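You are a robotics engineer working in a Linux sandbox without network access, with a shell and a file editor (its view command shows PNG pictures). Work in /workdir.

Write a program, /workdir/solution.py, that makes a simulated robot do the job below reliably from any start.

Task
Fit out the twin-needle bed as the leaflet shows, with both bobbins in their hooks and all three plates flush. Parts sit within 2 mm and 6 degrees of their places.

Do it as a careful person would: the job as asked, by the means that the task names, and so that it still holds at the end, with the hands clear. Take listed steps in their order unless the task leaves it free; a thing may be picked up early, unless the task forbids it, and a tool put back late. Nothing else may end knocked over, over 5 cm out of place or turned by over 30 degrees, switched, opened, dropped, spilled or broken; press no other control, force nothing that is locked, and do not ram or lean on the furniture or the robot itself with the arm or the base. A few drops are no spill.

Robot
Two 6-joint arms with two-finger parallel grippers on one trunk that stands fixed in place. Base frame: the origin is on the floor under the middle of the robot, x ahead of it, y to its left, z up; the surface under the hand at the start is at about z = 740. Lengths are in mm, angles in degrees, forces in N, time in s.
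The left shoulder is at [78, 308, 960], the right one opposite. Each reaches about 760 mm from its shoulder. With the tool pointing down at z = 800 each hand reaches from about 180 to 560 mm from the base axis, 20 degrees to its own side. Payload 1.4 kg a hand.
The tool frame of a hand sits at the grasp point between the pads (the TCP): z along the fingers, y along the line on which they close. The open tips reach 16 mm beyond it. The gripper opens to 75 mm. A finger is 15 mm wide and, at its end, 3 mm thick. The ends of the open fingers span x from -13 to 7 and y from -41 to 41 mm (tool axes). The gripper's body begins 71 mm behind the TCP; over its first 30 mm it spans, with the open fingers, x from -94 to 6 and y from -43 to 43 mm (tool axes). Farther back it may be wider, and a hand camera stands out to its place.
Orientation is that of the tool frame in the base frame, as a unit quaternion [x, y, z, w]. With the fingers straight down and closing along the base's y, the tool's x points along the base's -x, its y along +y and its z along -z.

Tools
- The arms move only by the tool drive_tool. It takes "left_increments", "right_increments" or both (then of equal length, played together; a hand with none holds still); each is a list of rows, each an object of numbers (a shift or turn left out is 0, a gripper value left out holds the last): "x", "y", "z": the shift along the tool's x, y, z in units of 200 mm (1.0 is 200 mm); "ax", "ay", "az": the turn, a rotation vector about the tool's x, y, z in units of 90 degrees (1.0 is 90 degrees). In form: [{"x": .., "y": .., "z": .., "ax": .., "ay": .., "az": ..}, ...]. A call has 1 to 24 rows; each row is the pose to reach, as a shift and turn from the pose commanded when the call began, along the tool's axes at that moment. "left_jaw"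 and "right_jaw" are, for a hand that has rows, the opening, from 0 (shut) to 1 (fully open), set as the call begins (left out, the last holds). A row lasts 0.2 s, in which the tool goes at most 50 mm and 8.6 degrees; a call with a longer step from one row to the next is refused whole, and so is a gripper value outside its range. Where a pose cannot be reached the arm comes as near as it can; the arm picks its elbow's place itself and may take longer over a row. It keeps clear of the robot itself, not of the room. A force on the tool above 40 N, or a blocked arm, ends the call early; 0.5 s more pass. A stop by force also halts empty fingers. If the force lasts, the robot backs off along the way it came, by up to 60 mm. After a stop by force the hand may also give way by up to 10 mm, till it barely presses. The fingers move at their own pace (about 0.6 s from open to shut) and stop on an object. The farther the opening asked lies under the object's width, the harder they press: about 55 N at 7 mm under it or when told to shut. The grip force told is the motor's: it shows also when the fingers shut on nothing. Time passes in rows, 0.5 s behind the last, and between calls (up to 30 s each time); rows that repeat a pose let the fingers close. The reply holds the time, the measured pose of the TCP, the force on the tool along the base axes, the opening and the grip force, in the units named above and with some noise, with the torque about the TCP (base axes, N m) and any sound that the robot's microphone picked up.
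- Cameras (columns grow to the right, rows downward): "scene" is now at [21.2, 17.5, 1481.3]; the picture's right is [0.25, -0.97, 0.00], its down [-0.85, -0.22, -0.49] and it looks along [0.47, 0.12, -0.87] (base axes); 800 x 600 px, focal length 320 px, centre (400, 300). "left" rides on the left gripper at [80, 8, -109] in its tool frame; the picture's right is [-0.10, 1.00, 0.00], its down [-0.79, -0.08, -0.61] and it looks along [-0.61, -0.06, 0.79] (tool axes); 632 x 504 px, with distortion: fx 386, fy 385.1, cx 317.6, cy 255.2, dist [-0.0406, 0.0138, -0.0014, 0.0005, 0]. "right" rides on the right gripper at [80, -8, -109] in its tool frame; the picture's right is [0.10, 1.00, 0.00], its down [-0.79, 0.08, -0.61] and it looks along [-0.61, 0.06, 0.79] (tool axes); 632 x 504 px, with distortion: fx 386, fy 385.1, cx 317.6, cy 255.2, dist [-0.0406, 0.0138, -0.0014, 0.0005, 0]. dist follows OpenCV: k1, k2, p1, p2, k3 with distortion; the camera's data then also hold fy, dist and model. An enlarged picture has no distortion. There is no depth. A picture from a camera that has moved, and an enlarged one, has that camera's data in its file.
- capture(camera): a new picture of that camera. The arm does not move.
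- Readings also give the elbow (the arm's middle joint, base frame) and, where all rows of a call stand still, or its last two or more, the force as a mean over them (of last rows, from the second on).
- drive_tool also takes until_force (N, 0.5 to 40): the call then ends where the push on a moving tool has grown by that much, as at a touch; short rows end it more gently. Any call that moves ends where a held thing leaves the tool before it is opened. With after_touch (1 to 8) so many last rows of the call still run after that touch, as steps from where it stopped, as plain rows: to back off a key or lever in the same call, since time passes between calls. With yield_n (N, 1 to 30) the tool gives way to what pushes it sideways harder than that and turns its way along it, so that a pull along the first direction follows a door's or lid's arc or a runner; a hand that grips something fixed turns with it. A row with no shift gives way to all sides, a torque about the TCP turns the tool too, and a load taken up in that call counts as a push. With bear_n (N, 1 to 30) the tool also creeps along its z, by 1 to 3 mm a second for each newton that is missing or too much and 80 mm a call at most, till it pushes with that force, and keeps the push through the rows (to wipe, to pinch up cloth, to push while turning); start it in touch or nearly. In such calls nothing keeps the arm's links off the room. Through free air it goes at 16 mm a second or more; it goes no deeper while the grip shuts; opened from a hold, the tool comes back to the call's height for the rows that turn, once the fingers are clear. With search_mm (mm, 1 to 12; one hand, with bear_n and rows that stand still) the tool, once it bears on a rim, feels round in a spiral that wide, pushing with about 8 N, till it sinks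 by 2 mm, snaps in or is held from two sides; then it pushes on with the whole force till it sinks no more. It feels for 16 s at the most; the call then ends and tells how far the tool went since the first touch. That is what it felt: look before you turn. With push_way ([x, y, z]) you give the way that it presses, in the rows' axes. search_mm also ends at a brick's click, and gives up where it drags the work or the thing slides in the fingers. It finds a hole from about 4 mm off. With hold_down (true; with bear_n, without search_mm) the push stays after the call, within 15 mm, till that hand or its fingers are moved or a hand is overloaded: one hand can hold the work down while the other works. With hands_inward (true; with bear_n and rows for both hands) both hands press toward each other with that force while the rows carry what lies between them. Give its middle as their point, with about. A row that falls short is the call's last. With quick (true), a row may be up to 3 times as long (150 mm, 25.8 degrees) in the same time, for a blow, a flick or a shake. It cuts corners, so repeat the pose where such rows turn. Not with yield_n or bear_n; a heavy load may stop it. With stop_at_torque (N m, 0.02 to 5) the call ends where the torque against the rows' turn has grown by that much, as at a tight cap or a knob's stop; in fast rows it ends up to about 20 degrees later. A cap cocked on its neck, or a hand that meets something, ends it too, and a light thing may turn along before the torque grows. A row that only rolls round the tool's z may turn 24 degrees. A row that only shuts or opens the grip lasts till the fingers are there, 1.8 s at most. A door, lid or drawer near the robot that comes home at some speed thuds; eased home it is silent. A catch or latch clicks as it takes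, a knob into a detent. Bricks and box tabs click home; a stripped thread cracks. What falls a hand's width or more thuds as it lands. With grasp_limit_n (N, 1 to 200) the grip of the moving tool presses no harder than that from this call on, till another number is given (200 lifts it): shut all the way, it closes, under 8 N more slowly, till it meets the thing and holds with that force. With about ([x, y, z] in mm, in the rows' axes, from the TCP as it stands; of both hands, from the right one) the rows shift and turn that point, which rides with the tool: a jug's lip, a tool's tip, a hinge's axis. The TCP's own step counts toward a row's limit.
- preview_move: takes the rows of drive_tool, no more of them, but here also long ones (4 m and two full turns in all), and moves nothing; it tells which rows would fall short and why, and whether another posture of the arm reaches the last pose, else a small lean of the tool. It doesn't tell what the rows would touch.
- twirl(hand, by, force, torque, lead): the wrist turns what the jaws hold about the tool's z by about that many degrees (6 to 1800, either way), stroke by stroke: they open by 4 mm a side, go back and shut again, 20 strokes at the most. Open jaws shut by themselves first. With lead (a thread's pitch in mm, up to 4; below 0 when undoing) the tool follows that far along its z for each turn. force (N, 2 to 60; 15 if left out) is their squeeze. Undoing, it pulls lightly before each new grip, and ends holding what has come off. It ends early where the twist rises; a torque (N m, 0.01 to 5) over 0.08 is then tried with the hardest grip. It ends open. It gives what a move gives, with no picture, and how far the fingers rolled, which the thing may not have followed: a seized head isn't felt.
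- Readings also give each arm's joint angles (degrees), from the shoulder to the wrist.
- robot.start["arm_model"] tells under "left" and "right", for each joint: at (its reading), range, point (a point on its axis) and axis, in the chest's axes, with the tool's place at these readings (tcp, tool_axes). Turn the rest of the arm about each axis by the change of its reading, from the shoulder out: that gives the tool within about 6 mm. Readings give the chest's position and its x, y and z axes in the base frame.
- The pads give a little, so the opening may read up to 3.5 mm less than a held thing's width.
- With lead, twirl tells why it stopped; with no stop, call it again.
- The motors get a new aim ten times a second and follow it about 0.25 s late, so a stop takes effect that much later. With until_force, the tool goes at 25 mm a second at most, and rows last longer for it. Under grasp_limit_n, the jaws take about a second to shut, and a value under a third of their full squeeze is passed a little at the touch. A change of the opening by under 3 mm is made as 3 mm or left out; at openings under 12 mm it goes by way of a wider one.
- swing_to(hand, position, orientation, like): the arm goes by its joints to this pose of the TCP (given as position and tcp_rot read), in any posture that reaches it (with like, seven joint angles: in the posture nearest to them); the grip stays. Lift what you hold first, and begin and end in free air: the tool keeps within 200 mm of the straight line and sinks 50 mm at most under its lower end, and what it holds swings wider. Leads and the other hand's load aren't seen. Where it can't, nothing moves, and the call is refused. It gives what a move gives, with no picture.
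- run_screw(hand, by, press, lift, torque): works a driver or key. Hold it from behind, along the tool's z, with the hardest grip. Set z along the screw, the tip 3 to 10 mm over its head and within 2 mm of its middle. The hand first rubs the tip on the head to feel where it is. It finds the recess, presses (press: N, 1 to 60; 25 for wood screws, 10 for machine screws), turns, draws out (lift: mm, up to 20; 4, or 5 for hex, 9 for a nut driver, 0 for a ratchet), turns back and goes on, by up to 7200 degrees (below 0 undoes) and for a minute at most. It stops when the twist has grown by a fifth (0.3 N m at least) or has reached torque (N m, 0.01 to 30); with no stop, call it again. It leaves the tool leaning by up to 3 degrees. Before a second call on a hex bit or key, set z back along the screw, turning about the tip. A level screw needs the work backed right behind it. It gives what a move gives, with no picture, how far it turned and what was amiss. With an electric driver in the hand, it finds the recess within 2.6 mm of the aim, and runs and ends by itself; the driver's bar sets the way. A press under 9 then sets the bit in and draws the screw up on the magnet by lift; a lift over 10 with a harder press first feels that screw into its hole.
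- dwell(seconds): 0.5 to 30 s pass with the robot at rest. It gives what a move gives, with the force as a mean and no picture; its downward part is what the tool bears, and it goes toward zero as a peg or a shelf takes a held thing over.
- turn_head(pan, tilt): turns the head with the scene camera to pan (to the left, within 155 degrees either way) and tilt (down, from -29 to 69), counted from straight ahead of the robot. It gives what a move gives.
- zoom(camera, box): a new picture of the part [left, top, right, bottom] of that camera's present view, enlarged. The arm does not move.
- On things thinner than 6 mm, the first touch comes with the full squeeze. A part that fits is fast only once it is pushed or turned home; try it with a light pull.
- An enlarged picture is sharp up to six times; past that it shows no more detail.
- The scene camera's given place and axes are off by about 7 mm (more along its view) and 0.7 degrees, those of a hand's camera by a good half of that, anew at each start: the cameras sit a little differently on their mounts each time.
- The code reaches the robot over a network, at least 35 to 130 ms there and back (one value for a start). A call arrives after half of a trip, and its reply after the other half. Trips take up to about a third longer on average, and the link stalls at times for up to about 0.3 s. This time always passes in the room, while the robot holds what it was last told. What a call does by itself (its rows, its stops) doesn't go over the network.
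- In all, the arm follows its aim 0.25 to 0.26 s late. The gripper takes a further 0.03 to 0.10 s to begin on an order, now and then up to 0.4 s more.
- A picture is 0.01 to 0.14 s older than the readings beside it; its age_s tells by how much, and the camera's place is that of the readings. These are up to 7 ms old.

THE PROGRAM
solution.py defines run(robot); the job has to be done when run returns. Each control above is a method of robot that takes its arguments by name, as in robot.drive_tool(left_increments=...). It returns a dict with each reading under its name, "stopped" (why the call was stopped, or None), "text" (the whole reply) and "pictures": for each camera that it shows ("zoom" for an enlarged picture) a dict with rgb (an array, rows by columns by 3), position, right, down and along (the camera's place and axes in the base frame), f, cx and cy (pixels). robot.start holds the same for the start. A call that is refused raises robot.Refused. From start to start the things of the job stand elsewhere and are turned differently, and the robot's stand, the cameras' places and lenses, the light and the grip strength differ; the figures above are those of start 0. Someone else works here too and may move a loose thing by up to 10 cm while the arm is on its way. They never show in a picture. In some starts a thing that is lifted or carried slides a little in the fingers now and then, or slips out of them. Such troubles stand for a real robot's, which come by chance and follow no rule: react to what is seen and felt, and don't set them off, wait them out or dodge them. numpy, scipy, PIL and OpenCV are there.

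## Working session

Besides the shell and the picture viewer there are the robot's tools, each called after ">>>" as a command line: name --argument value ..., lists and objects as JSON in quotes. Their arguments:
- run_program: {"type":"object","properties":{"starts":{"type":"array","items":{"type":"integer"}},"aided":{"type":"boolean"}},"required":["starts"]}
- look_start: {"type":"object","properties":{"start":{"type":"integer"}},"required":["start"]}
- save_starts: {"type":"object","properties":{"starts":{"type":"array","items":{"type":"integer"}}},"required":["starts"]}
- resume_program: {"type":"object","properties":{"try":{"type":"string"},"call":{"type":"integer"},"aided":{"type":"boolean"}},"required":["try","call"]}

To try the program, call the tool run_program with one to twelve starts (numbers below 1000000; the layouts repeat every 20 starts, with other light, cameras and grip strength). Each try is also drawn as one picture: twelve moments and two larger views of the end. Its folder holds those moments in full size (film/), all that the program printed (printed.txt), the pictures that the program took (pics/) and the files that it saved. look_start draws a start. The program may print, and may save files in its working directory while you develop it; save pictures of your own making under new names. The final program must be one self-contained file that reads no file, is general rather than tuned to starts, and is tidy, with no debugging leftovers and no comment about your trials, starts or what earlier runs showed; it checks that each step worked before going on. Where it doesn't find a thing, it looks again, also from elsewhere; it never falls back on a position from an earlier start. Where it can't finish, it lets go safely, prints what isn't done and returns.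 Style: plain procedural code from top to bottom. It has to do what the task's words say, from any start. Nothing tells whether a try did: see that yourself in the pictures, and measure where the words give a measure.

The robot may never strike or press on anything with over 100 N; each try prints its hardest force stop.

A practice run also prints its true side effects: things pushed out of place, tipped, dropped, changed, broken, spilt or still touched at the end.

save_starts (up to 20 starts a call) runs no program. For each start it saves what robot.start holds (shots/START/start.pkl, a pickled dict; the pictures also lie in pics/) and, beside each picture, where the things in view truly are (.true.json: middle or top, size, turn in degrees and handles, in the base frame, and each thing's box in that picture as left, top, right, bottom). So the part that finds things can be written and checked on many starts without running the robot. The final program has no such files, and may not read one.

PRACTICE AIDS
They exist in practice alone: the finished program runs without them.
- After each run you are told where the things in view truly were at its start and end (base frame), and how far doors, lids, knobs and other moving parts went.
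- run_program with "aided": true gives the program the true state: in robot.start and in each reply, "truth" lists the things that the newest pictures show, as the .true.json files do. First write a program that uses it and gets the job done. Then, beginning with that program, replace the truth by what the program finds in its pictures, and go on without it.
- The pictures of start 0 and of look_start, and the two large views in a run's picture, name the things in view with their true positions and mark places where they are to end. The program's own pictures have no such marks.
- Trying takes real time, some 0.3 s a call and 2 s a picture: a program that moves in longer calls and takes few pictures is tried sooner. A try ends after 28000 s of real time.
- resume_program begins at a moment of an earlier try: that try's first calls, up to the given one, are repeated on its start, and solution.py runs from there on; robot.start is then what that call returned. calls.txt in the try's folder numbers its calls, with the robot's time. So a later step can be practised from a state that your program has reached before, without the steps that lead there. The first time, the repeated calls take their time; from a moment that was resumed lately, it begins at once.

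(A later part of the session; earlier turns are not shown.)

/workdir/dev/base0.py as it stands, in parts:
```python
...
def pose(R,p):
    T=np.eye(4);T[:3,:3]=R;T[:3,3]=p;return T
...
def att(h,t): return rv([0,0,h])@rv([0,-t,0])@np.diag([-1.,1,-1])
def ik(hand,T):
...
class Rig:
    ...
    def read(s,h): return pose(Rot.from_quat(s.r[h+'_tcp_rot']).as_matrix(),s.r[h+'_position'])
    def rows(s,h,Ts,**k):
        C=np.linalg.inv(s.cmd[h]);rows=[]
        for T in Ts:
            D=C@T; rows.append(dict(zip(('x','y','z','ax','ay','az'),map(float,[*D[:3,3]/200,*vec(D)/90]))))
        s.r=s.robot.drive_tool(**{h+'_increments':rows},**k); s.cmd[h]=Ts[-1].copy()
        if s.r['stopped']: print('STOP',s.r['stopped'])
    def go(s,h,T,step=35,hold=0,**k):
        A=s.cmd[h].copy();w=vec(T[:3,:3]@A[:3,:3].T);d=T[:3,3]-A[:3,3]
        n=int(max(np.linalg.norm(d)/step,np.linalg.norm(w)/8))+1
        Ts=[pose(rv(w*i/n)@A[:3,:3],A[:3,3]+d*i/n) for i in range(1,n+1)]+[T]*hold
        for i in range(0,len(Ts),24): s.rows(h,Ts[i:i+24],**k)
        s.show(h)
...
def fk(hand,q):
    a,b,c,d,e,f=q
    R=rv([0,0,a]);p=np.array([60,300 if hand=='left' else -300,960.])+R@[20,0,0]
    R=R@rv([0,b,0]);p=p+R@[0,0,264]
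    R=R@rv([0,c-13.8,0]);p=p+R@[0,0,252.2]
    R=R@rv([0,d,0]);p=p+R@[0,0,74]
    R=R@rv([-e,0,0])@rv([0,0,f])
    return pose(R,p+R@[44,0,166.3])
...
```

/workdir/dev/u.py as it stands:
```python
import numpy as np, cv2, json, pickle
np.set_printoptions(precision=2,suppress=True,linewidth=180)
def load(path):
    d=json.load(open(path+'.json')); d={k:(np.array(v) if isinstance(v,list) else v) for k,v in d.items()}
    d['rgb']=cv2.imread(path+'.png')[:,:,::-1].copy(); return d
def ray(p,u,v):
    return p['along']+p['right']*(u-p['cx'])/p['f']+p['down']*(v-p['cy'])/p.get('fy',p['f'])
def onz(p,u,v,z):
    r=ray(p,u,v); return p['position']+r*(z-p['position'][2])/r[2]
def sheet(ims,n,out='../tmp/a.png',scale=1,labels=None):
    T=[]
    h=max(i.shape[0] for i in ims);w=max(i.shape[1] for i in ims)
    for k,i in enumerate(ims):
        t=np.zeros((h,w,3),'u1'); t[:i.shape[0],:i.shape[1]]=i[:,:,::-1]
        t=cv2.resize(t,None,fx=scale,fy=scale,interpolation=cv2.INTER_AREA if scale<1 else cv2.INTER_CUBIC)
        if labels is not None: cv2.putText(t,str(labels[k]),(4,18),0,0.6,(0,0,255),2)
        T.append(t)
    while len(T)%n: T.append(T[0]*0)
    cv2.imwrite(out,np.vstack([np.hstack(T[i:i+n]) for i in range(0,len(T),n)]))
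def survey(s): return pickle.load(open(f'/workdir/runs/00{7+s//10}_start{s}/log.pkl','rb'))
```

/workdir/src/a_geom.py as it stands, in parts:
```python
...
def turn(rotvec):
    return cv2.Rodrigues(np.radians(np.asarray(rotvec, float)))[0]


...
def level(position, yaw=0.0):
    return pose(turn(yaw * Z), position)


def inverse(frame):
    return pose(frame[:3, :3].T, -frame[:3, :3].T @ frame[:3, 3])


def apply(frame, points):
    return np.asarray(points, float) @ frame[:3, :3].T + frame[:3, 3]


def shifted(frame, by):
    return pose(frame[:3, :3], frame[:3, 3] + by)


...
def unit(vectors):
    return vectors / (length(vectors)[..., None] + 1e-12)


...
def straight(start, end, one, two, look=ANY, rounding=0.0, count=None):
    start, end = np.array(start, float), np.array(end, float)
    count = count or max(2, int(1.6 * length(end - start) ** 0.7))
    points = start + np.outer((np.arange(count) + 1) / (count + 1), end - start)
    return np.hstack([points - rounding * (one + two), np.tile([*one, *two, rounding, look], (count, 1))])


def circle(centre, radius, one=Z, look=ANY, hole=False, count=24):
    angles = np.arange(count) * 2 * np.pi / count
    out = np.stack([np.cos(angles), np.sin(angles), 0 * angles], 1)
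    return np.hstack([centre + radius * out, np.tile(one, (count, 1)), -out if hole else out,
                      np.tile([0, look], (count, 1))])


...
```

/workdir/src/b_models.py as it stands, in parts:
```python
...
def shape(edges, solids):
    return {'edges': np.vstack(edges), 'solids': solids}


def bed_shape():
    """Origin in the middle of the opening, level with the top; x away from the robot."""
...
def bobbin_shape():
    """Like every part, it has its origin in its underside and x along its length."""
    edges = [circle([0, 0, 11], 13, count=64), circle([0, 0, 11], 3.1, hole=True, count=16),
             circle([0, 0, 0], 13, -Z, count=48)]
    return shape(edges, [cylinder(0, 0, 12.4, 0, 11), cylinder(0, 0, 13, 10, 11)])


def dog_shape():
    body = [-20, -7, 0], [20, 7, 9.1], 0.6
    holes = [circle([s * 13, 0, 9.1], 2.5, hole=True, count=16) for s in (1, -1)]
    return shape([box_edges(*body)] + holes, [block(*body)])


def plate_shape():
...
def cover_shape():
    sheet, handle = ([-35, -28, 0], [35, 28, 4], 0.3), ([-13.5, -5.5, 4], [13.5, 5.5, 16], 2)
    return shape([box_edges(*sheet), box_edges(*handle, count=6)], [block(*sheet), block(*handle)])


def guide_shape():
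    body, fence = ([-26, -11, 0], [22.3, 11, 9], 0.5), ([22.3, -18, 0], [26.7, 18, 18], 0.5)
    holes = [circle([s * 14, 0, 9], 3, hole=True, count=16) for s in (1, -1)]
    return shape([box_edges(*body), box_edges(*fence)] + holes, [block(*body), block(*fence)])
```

View /workdir/tmp/a.png

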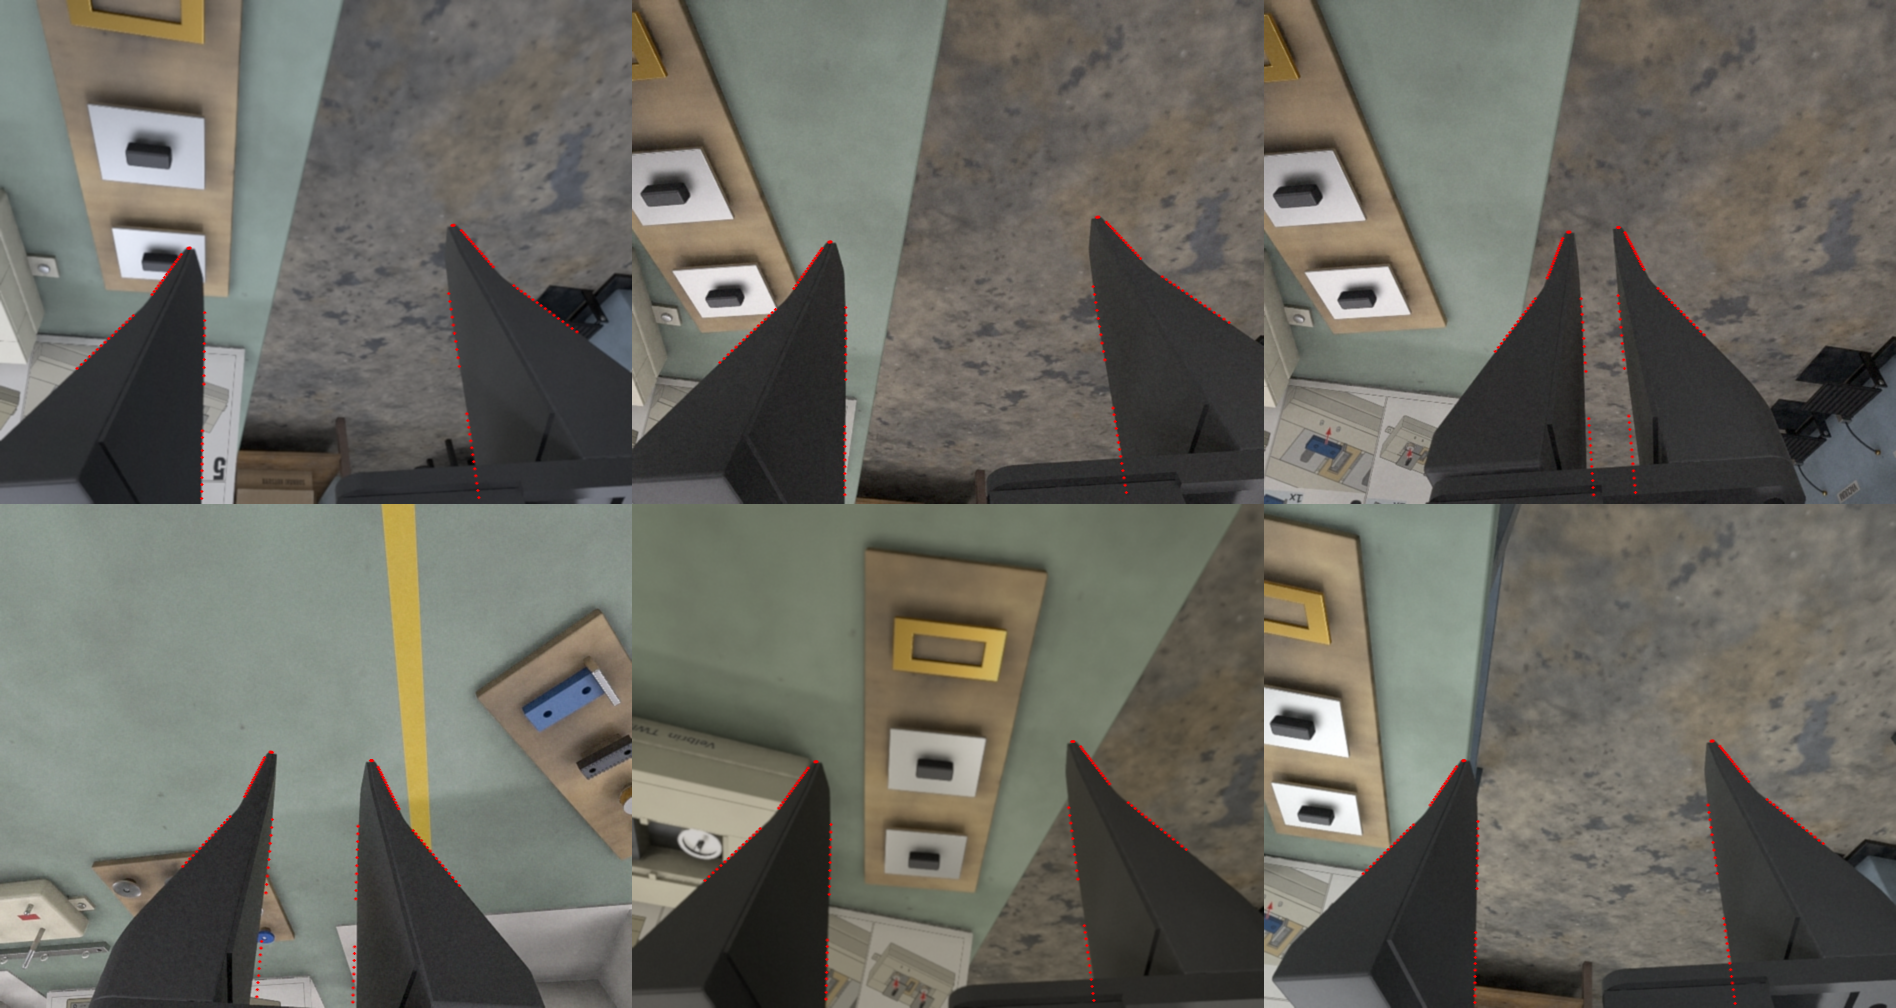

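```bash
cd /workdir; cat >> src/b_models.py <<'E'


def finger_shape(width):
    """The fingers' outline as the hand's camera sees it, and the gripper's solids, in tool axes."""
    lines = [([7, 3.1, 14], [7, 7, -8], Y, 16), ([7, 8.75, -14], [7, 17.1, -34], Y, 16),
             ([7, 1.1, 16], [7, 2.3, 16], Z, 3), ([-10.3, 0, 10], [-25.9, 0, -12], -Y, 10),
             ([-30.6, 0, -20], [-41.4, 0, -35], -Y, 10)]
    edges, solids = [], [box([-94, -70, -200], [8, 70, -56])]
    for s in (1, -1):
        for start, end, outward, count in lines:
            start, end = (np.array([start, end]) + width / 2 * Y) * [1, s, 1]
            two = unit(np.cross(end - start, [0.6, 0, -0.8]))
            one = unit(np.cross(two, end - start))
            edges.append(straight(start, end, one, two * np.sign(two @ (outward * [1, s, 1])), DARKER, count=count))
        for taper, thickness in ((0.18, 5.6), (0.42, 2.9)):
            solids.append(np.array([[1, 0, 0, 7], [0, 0, 1, 16], [-0.82, 0, 0.58, 14.2], [0, -s, 0, -width / 2],
                                    [0, s, taper, width / 2 + thickness]]))
    return shape(edges, solids)


# A grip is (heading in the part, width, height of the fingertips over the part's underside).
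# The period is the turn after which a part looks the same; the spots are where its colour is read.
BED = bed_shape()
BOBBIN = dict(bobbin_shape(), name='bobbin', period=15, grips=[(0, 26, 4.5)])
DOG = dict(dog_shape(), name='feed dog', period=180, grips=[(0, 14, 2)])
PLATE = dict(plate_shape(), name='throat plate', period=180, grips=[(0, 34, -3)])
COVER = dict(cover_shape(), name='hook cover', period=180, grips=[(0, 11, 6.5)])
GUIDE = dict(guide_shape(), name='edge guide', period=360, grips=[(0, 22, 2), (180, 22, 2), (90, 53, 2.5), (-90, 53, 2.5)])

STEPS = [(BOBBIN, level([0, 52, -18.8])), (BOBBIN, level([0, -52, -18.8])), (DOG, level([0, 0, -11])),
         (PLATE, level([0, 0, -4])), (COVER, level([0, -50.9, -4])), (COVER, level([0, 50.9, -4])),
         (GUIDE, level([-59, -50, 0], 90))]
E
cat > dev/t8.py <<'E'
from lib import *
import u
from base0 import ik,att
B=pickle.load(open('beds.pkl','rb'))
def grasp(h,z,t): return level([0,0,0],h)@pose(att(0,t),[.2*t-9,0,z]-att(0,t)@[7,0,16])
def cost(hand,T,bed):
    out=unit((T[:3,3]-[60,300 if hand=='left' else -300,0])*[1,1,0]);R=pose(turn(4.5*np.cross(Z,out))@T[:3,:3],T[:3,3])
    q,sl=ik(hand,shifted(R,20*Z));cam=apply(inverse(bed)@T,[80,0,-109])
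    if sl<8 or q[3]>96 or abs(q[4])>80 or abs(q[5])>112 or (abs(cam[0]+5)<110 and abs(cam[1])<160 and cam[2]<22): return 1e3
    return max(0,25-sl)+abs(q[4])*.2+abs(q[5])*.03
for s in range(20):
    bed,C=B[s];d=bed[:3,3]-C[:3,3];bed=level(bed[:3,3]+d*(BED_TOP-bed[2,3])/d[2]);tr=u.survey(s)[0]['truth'];o=[]
    for part,seat in STEPS:
        best=[]
        for x in tr:
            if part['name'] not in x['name'] or 'board' in x['name']: continue
            P=level([*x['centre'][:2],x['foot_top_z'][0]],x['yaw']+(180 if part is GUIDE else 90));R=[]
            for hand in('left','right'):
                for h,w,z in part['grips']:
                    for t in range(14,43,2):
                        g=grasp(h,z,t);c=[min(cost(hand,F@level([0,0,0],a)@g,bed) for a in range(0,360,part['period'])) for F in(P,bed@seat)]
                        R.append((sum(c)+t,hand[0],t,h))
            r=min(R);best.append('%s%d(%d)%s'%(r[1],r[2],r[0]-r[2],r[3] or '') if r[0]<500 else 'XXX')
        o.append('/'.join(best))
    print(s,bed[:2,3].round(),' '.join(o))
E
cd dev; python t8.py
```

```text
0 [549. 113.] l32(0)/l42(4) l32(1)/r40(1) l28(8) l20(11) l26(13)/l26(13) l18(7)/l18(7) l14(5)-90
1 [548.  64.] l42(6)/XXX r32(0)/r32(0) r42(30) l26(11) l34(14)/XXX l22(9)/XXX l22(8)-90
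2 [601.  63.] l42(0)/XXX l42(0)/r42(1) l42(24) l38(14) l42(24)/XXX l32(12)/l32(12) l32(9)-90
3 [594.  68.] XXX/XXX r42(1)/r42(0) XXX l36(11) l42(16)/l42(16) l30(12)/l30(12) r36(9)-90
4 [545. 115.] XXX/XXX r38(2)/r38(2) XXX l20(6) l26(9)/l26(10) l16(6)/l16(6) l24(6)-90
5 [542.  97.] l40(0)/XXX r36(1)/r36(2) l36(5) l20(10) l28(11)/l28(17) l16(8)/l18(16) r30(7)-90
6 [551. 103.] l28(0)/l34(0) l28(1)/l34(1) l24(4) l22(9) l28(13)/l28(13) l18(8)/l18(8) l20(8)180
7 [550. 153.] l42(17)/XXX r42(12)/r42(12) XXX l18(7) l22(10)/l22(10) l16(6)/l16(6) l30(13)180
8 [572. 126.] l34(1)/XXX l34(2)/r42(12) l40(12) l24(11) l30(11)/l30(11) l22(8)/l22(8) l18(5)-90
9 [550. 107.] l34(0)/l42(3) l34(1)/r38(1) l30(6) l22(9) l28(11)/l28(11) l18(7)/l18(8) l20(7)180
10 [588.  53.] XXX/XXX r38(2)/r38(2) XXX l36(13) l42(21)/l42(21) l30(13)/l30(13) r32(9)-90
11 [569. 215.] l18(0)/l30(1) l20(1)/l30(1) l18(6) l18(7) l22(8)/l22(13) l18(6)/l18(12) l14(3)-90
12 [596.  -1.] XXX/XXX r36(1)/r36(1) r42(25) l42(27) XXX/XXX l38(14)/XXX r26(5)-90
13 [528. 104.] XXX/XXX r34(1)/r34(1) XXX l18(8) l24(10)/l24(10) l14(6)/l14(6) l26(5)-90
14 [558. 105.] l36(0)/XXX l36(0)/r40(1) XXX l24(9) l30(12)/l30(12) l20(8)/l20(8) l16(5)-90
15 [551. 105.] l26(0)/l38(2) l26(0)/r38(1) l22(8) l22(8) l28(11)/l28(11) l18(7)/l18(7) l16(3)-90
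16 [555. 111.] l42(14)/XXX r40(1)/r40(1) XXX l22(8) l28(11)/l28(11) l18(9)/l18(9) l30(11)180
17 [552.  70.] XXX/XXX r34(0)/r34(1) XXX l26(9) l34(12)/l34(13) l22(8)/l22(8) r28(9)-90
18 [543. 153.] l18(1)/l30(1) l20(1)/l30(1) l16(6) l16(6) l22(9)/l22(9) l14(5)/l14(6) l14(4)-90
19 [569.  16.] r42(6)/r42(6) r32(0)/r32(0) r42(16) l38(15) l42(30)/l42(30) l30(13)/l30(13) r22(3)-90
```

```bash
cd /workdir; cat dev/base0.py > solution.py; cat >> solution.py <<'E'
def run(robot):
    g=Rig(robot);rec=[];rng=np.random.default_rng(1)
    C=np.array([0,-.2,-.4,0,0,0]);D=np.array([.45,1.8,1.0,1.2,1.1,.8])
    for h,s in(('right',-1),('left',1)):
        T=pose(att(s*-5,25),[545,s*130,870]);g.go(h,T,hold=3);q0=ik(h,T)[0]
        for k in range(130):
            q=ik(h,g.read(h))[0];n=[1,2,5][k%3]
            use=rng.random(6)<.5;sg=np.sign(q0-q+rng.normal(size=6)*1.5)
            A=use*sg*(D*rng.uniform(.7,1.3,6)+rng.random(6)*np.array([.6,.8,.8,1.6,1.6,1.6])*{1:1.5,2:1,5:.7}[n])
            qs=[q+C]+[q+C+A]*n+[q+C+use*sg*np.maximum(abs(A)-D,0)*{1:.2,2:.5,5:.8}[n]]*2
            try: g.rows(h,[fk(h,x) for x in qs])
            except robot.Refused: continue
            rec.append(dict(h=h,n=n,A=A,dq=ik(h,g.read(h))[0]-q,q=q,t=g.r['time']))
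    pickle.dump(rec,open('rec.pkl','wb'))
E
```

```text
(no output)
```

>>> run_program --starts '[2,3]' --aided true

```text
start 2: the program ran to its end; ended at 455 s after 262 calls; force stops 0; side effects: none; picture: runs/009_start2/film.png
truly, at the start (base frame, mm): topstitch bobbin middle [460.0, -176.0, 762.0], turned -109.0 degrees; hook cover middle [427.0, 312.0, 765.0], turned -6.0 degrees; topstitch bobbin middle [516.0, -196.0, 762.0], turned -109.0 degrees; hook cover middle [526.0, 301.0, 765.0], turned -6.0 degrees; twin feed dog middle [403.0, -157.0, 762.0], turned -19.0 degrees; brass throat plate middle [337.0, 322.0, 759.0], turned -6.0 degrees; edge guide middle [342.0, -135.0, 758.0], turned -109.0 degrees; bobbin board middle [427.0, -165.0, 750.0], turned -109.0 degrees; plate board middle [436.0, 311.0, 748.0], turned -96.0 degrees
truly, at the end (base frame, mm): topstitch bobbin middle [460.0, -176.0, 762.0], turned -109.0 degrees; hook cover middle [427.0, 312.0, 765.0], turned -6.0 degrees; topstitch bobbin middle [516.0, -196.0, 762.0], turned -109.0 degrees; hook cover middle [526.0, 301.0, 765.0], turned -6.0 degrees; twin feed dog middle [403.0, -157.0, 762.0], turned -19.0 degrees; brass throat plate middle [337.0, 322.0, 759.0], turned -6.0 degrees; edge guide middle [342.0, -135.0, 758.0], turned -109.0 degrees; bobbin board middle [427.0, -165.0, 750.0], turned -109.0 degrees; plate board middle [436.0, 311.0, 748.0], turned -96.0 degrees; leaflet middle [799.0, 170.0, 873.0], turned -90.0 degrees; leaflet middle [831.0, -270.0, 873.0], turned 90.0 degrees
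right t 3.0 cmd [ 545. -130.  870.] err [-7.1 -2.9  5.4] [0.35 1.09 0.61] F [-2.6, -2.0, -0.7] q [19.9, 43.3, 0.0, 69.4, 43.9, 95.4, 13.3] []
left t 230.2 cmd [545. 130. 870.] err [-10.2  -0.4   4.5] [-0.54  1.46  0.29] F [-4.3, 1.3, 0.1] q [20.4, 43.3, 0.0, 69.6, 44.2, 95.7, 14.6] []

start 3: the program ran to its end; ended at 451 s after 262 calls; force stops 0; side effects: none; picture: runs/009_start3/film.png
truly, at the start (base frame, mm): topstitch bobbin middle [539.0, -195.0, 762.0], turned -56.0 degrees; hook cover middle [444.0, 232.0, 765.0], turned 17.0 degrees; topstitch bobbin middle [588.0, -161.0, 762.0], turned -56.0 degrees; hook cover middle [540.0, 262.0, 765.0], turned 17.0 degrees; twin feed dog middle [489.0, -229.0, 762.0], turned 34.0 degrees; brass throat plate middle [358.0, 206.0, 759.0], turned 17.0 degrees; edge guide middle [435.0, -264.0, 758.0], turned -56.0 degrees; bobbin board middle [509.0, -215.0, 750.0], turned -56.0 degrees; plate board middle [454.0, 235.0, 748.0], turned -73.0 degrees
truly, at the end (base frame, mm): topstitch bobbin middle [539.0, -195.0, 762.0], turned -56.0 degrees; hook cover middle [444.0, 232.0, 765.0], turned 17.0 degrees; topstitch bobbin middle [588.0, -161.0, 762.0], turned -56.0 degrees; hook cover middle [540.0, 262.0, 765.0], turned 17.0 degrees; twin feed dog middle [489.0, -229.0, 762.0], turned 34.0 degrees; brass throat plate middle [358.0, 206.0, 759.0], turned 17.0 degrees; edge guide middle [435.0, -264.0, 758.0], turned -56.0 degrees; bobbin board middle [509.0, -215.0, 750.0], turned -56.0 degrees; plate board middle [454.0, 235.0, 748.0], turned -73.0 degrees; leaflet middle [799.0, 170.0, 873.0], turned -90.0 degrees; leaflet middle [831.0, -270.0, 873.0], turned 90.0 degrees
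right t 2.8 cmd [ 545. -130.  870.] err [-9.5 -3.8  3.4] [ 0.22  1.56 -0.47] F [-4.2, -2.3, -1.1] q [19.9, 43.3, 0.0, 69.6, 44.3, 95.7, 14.2] []
left t 228.7 cmd [545. 130. 870.] err [-8.7  2.3  3.3] [-0.37  1.09 -1.08] F [-3.4, 2.2, -1.8] q [20.0, 43.0, 0.0, 70.2, 43.3, 95.2, 12.9] []
```

```bash
cd /workdir/dev; cat > t9.py <<'E'
from u import *
ims=[]
for s in(2,3):
  R=pickle.load(open(f'../runs/009_start{s}/rec.pkl','rb'))
  for h in('left','right'):
    for j in range(6):
        im=np.full((300,310,3),255,'u1');sx=[100,42,58,38,38,42][j];sy=[140,100,100,70,70,70][j]
        for a in range(-4,5): cv2.line(im,(155+a*sx,0),(155+a*sx,300),(200,)*3 if a else(0,0,0));cv2.line(im,(0,150+a*sy),(310,150+a*sy),(200,)*3 if a else(0,0,0))
        for r in R:
            if r['h']==h: cv2.circle(im,(int(155+r['A'][j]*sx),int(150-r['dq'][j]*sy)),2,{1:(255,0,0),2:(0,160,0),5:(0,0,255)}[r['n']],-1)
        im[:,0]=128;im[0]=128;ims.append(im)
sheet(ims,6)
E
python t9.py
```

```text
(no output)
```

View /workdir/tmp/a.png

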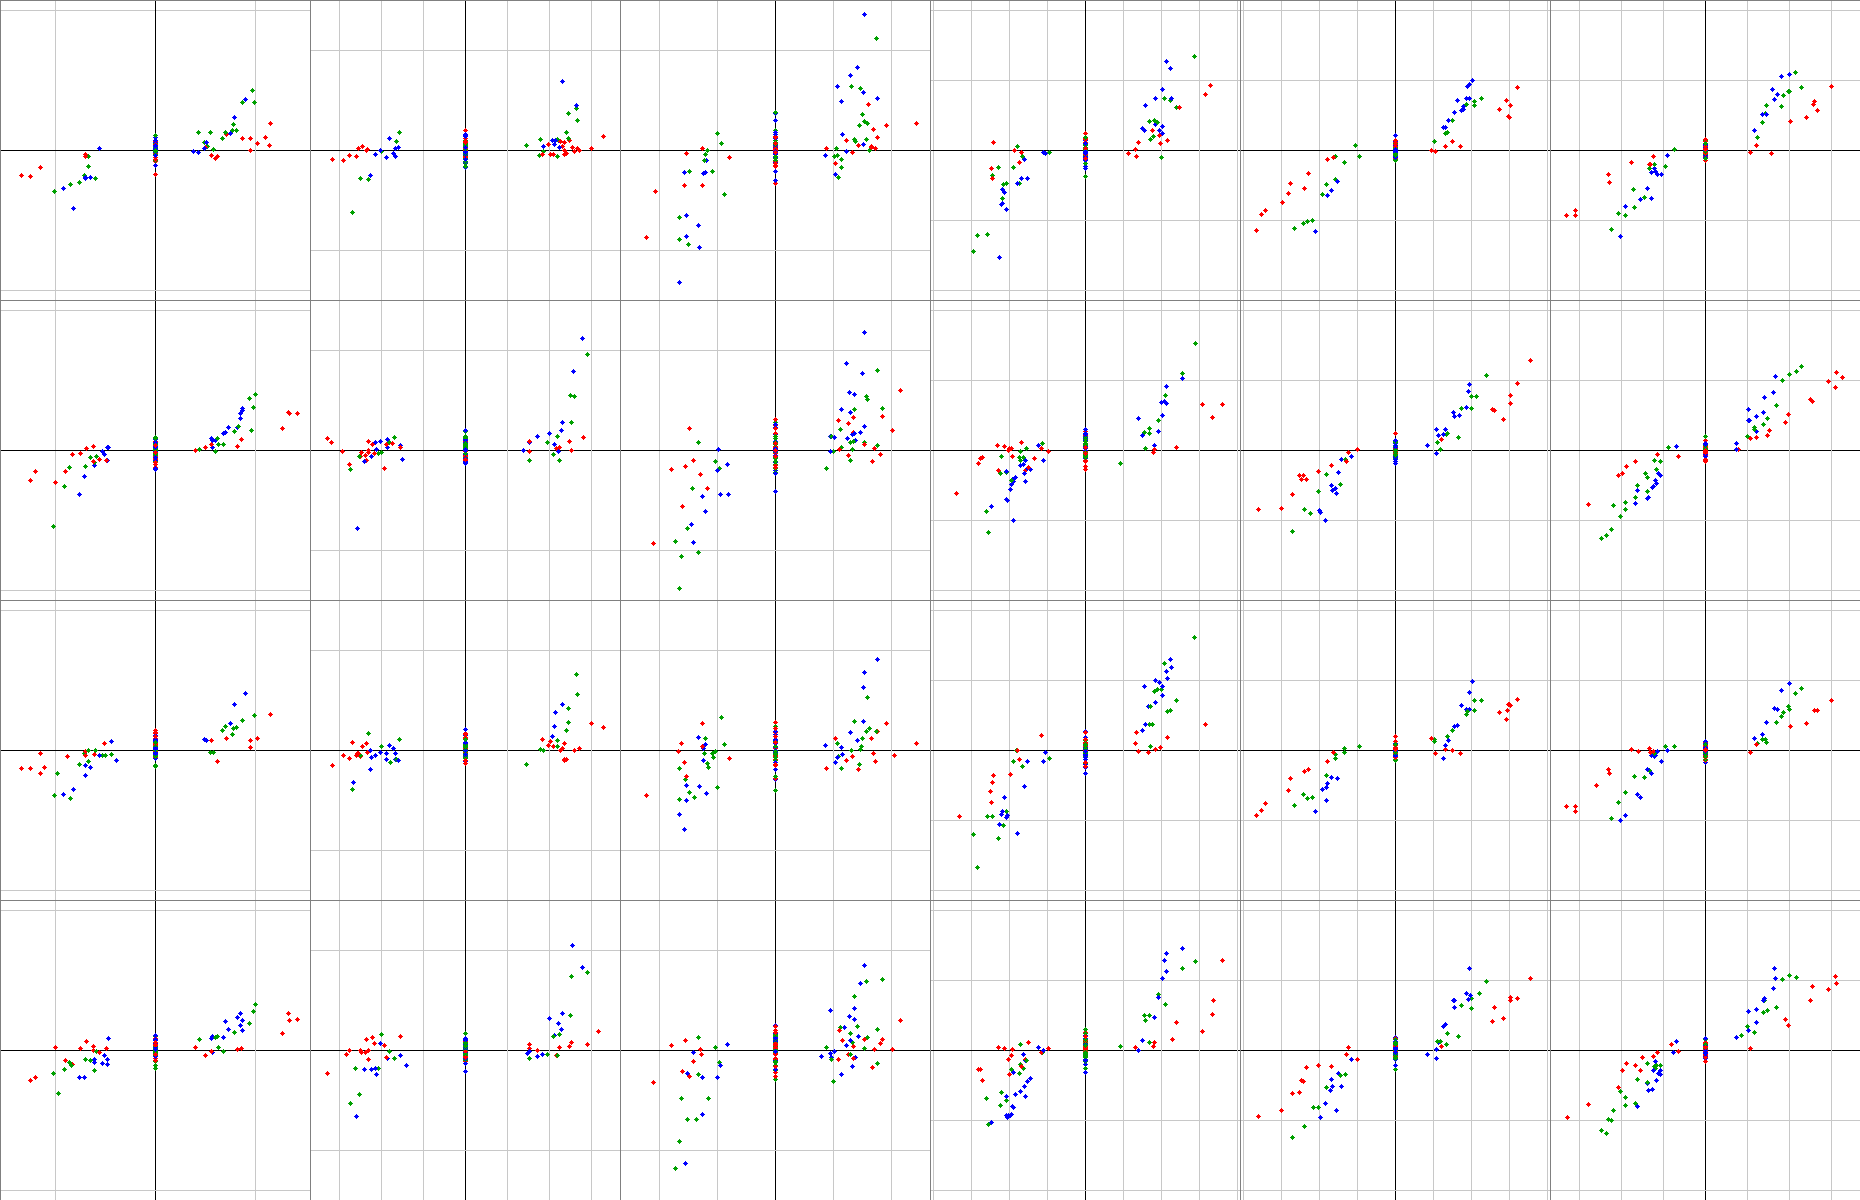

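```bash
cd /workdir/dev; cat > t10.py <<'E'
from u import *
from scipy.optimize import least_squares
R=sum([pickle.load(open(f'../runs/009_start{s}/rec.pkl','rb')) for s in(2,3)],[])
for n in(1,2,5):
  for j in range(6):
    A=np.array([r['A'][j] for r in R if r['n']==n]);d=np.array([r['dq'][j] for r in R if r['n']==n])
    f=lambda x:x[2]*(np.maximum(A-x[0],0)+np.minimum(A+x[1],0))
    s=least_squares(lambda x:f(x)-d,[[.5,2,1,1.2,1.1,.8][j]]*2+[.6]);m=f(s.x)!=0
    print(n,j+1,s.x,s.fun[m].std().round(2),d[A==0].std().round(2),m.sum())
E
python t10.py
```

```text
1 1 [0.67 0.67 0.3 ] 0.06 0.05 52
1 2 [2.36 2.47 0.14] 0.07 0.07 48
1 3 [1.68 1.23 0.52] 0.19 0.12 49
1 4 [1.71 1.82 0.42] 0.2 0.11 55
1 5 [1.57 1.49 0.46] 0.11 0.08 66
1 6 [1.08 1.26 0.45] 0.11 0.07 67
2 1 [0.54 0.53 0.65] 0.07 0.05 68
2 2 [2.18 2.32 1.13] 0.14 0.07 34
2 3 [1.27 0.94 0.99] 0.27 0.14 84
2 4 [1.35 1.51 0.91] 0.24 0.11 82
2 5 [1.08 1.1  0.7 ] 0.13 0.08 66
2 6 [0.84 0.84 0.72] 0.15 0.06 90
5 1 [0.5  0.45 0.73] 0.05 0.05 60
5 2 [1.99 2.12 1.11] 0.17 0.08 40
5 3 [1.01 0.89 1.04] 0.31 0.15 81
5 4 [1.14 1.18 0.89] 0.25 0.14 100
5 5 [1.03 1.02 0.89] 0.14 0.08 76
5 6 [0.65 0.74 0.8 ] 0.15 0.07 80
```

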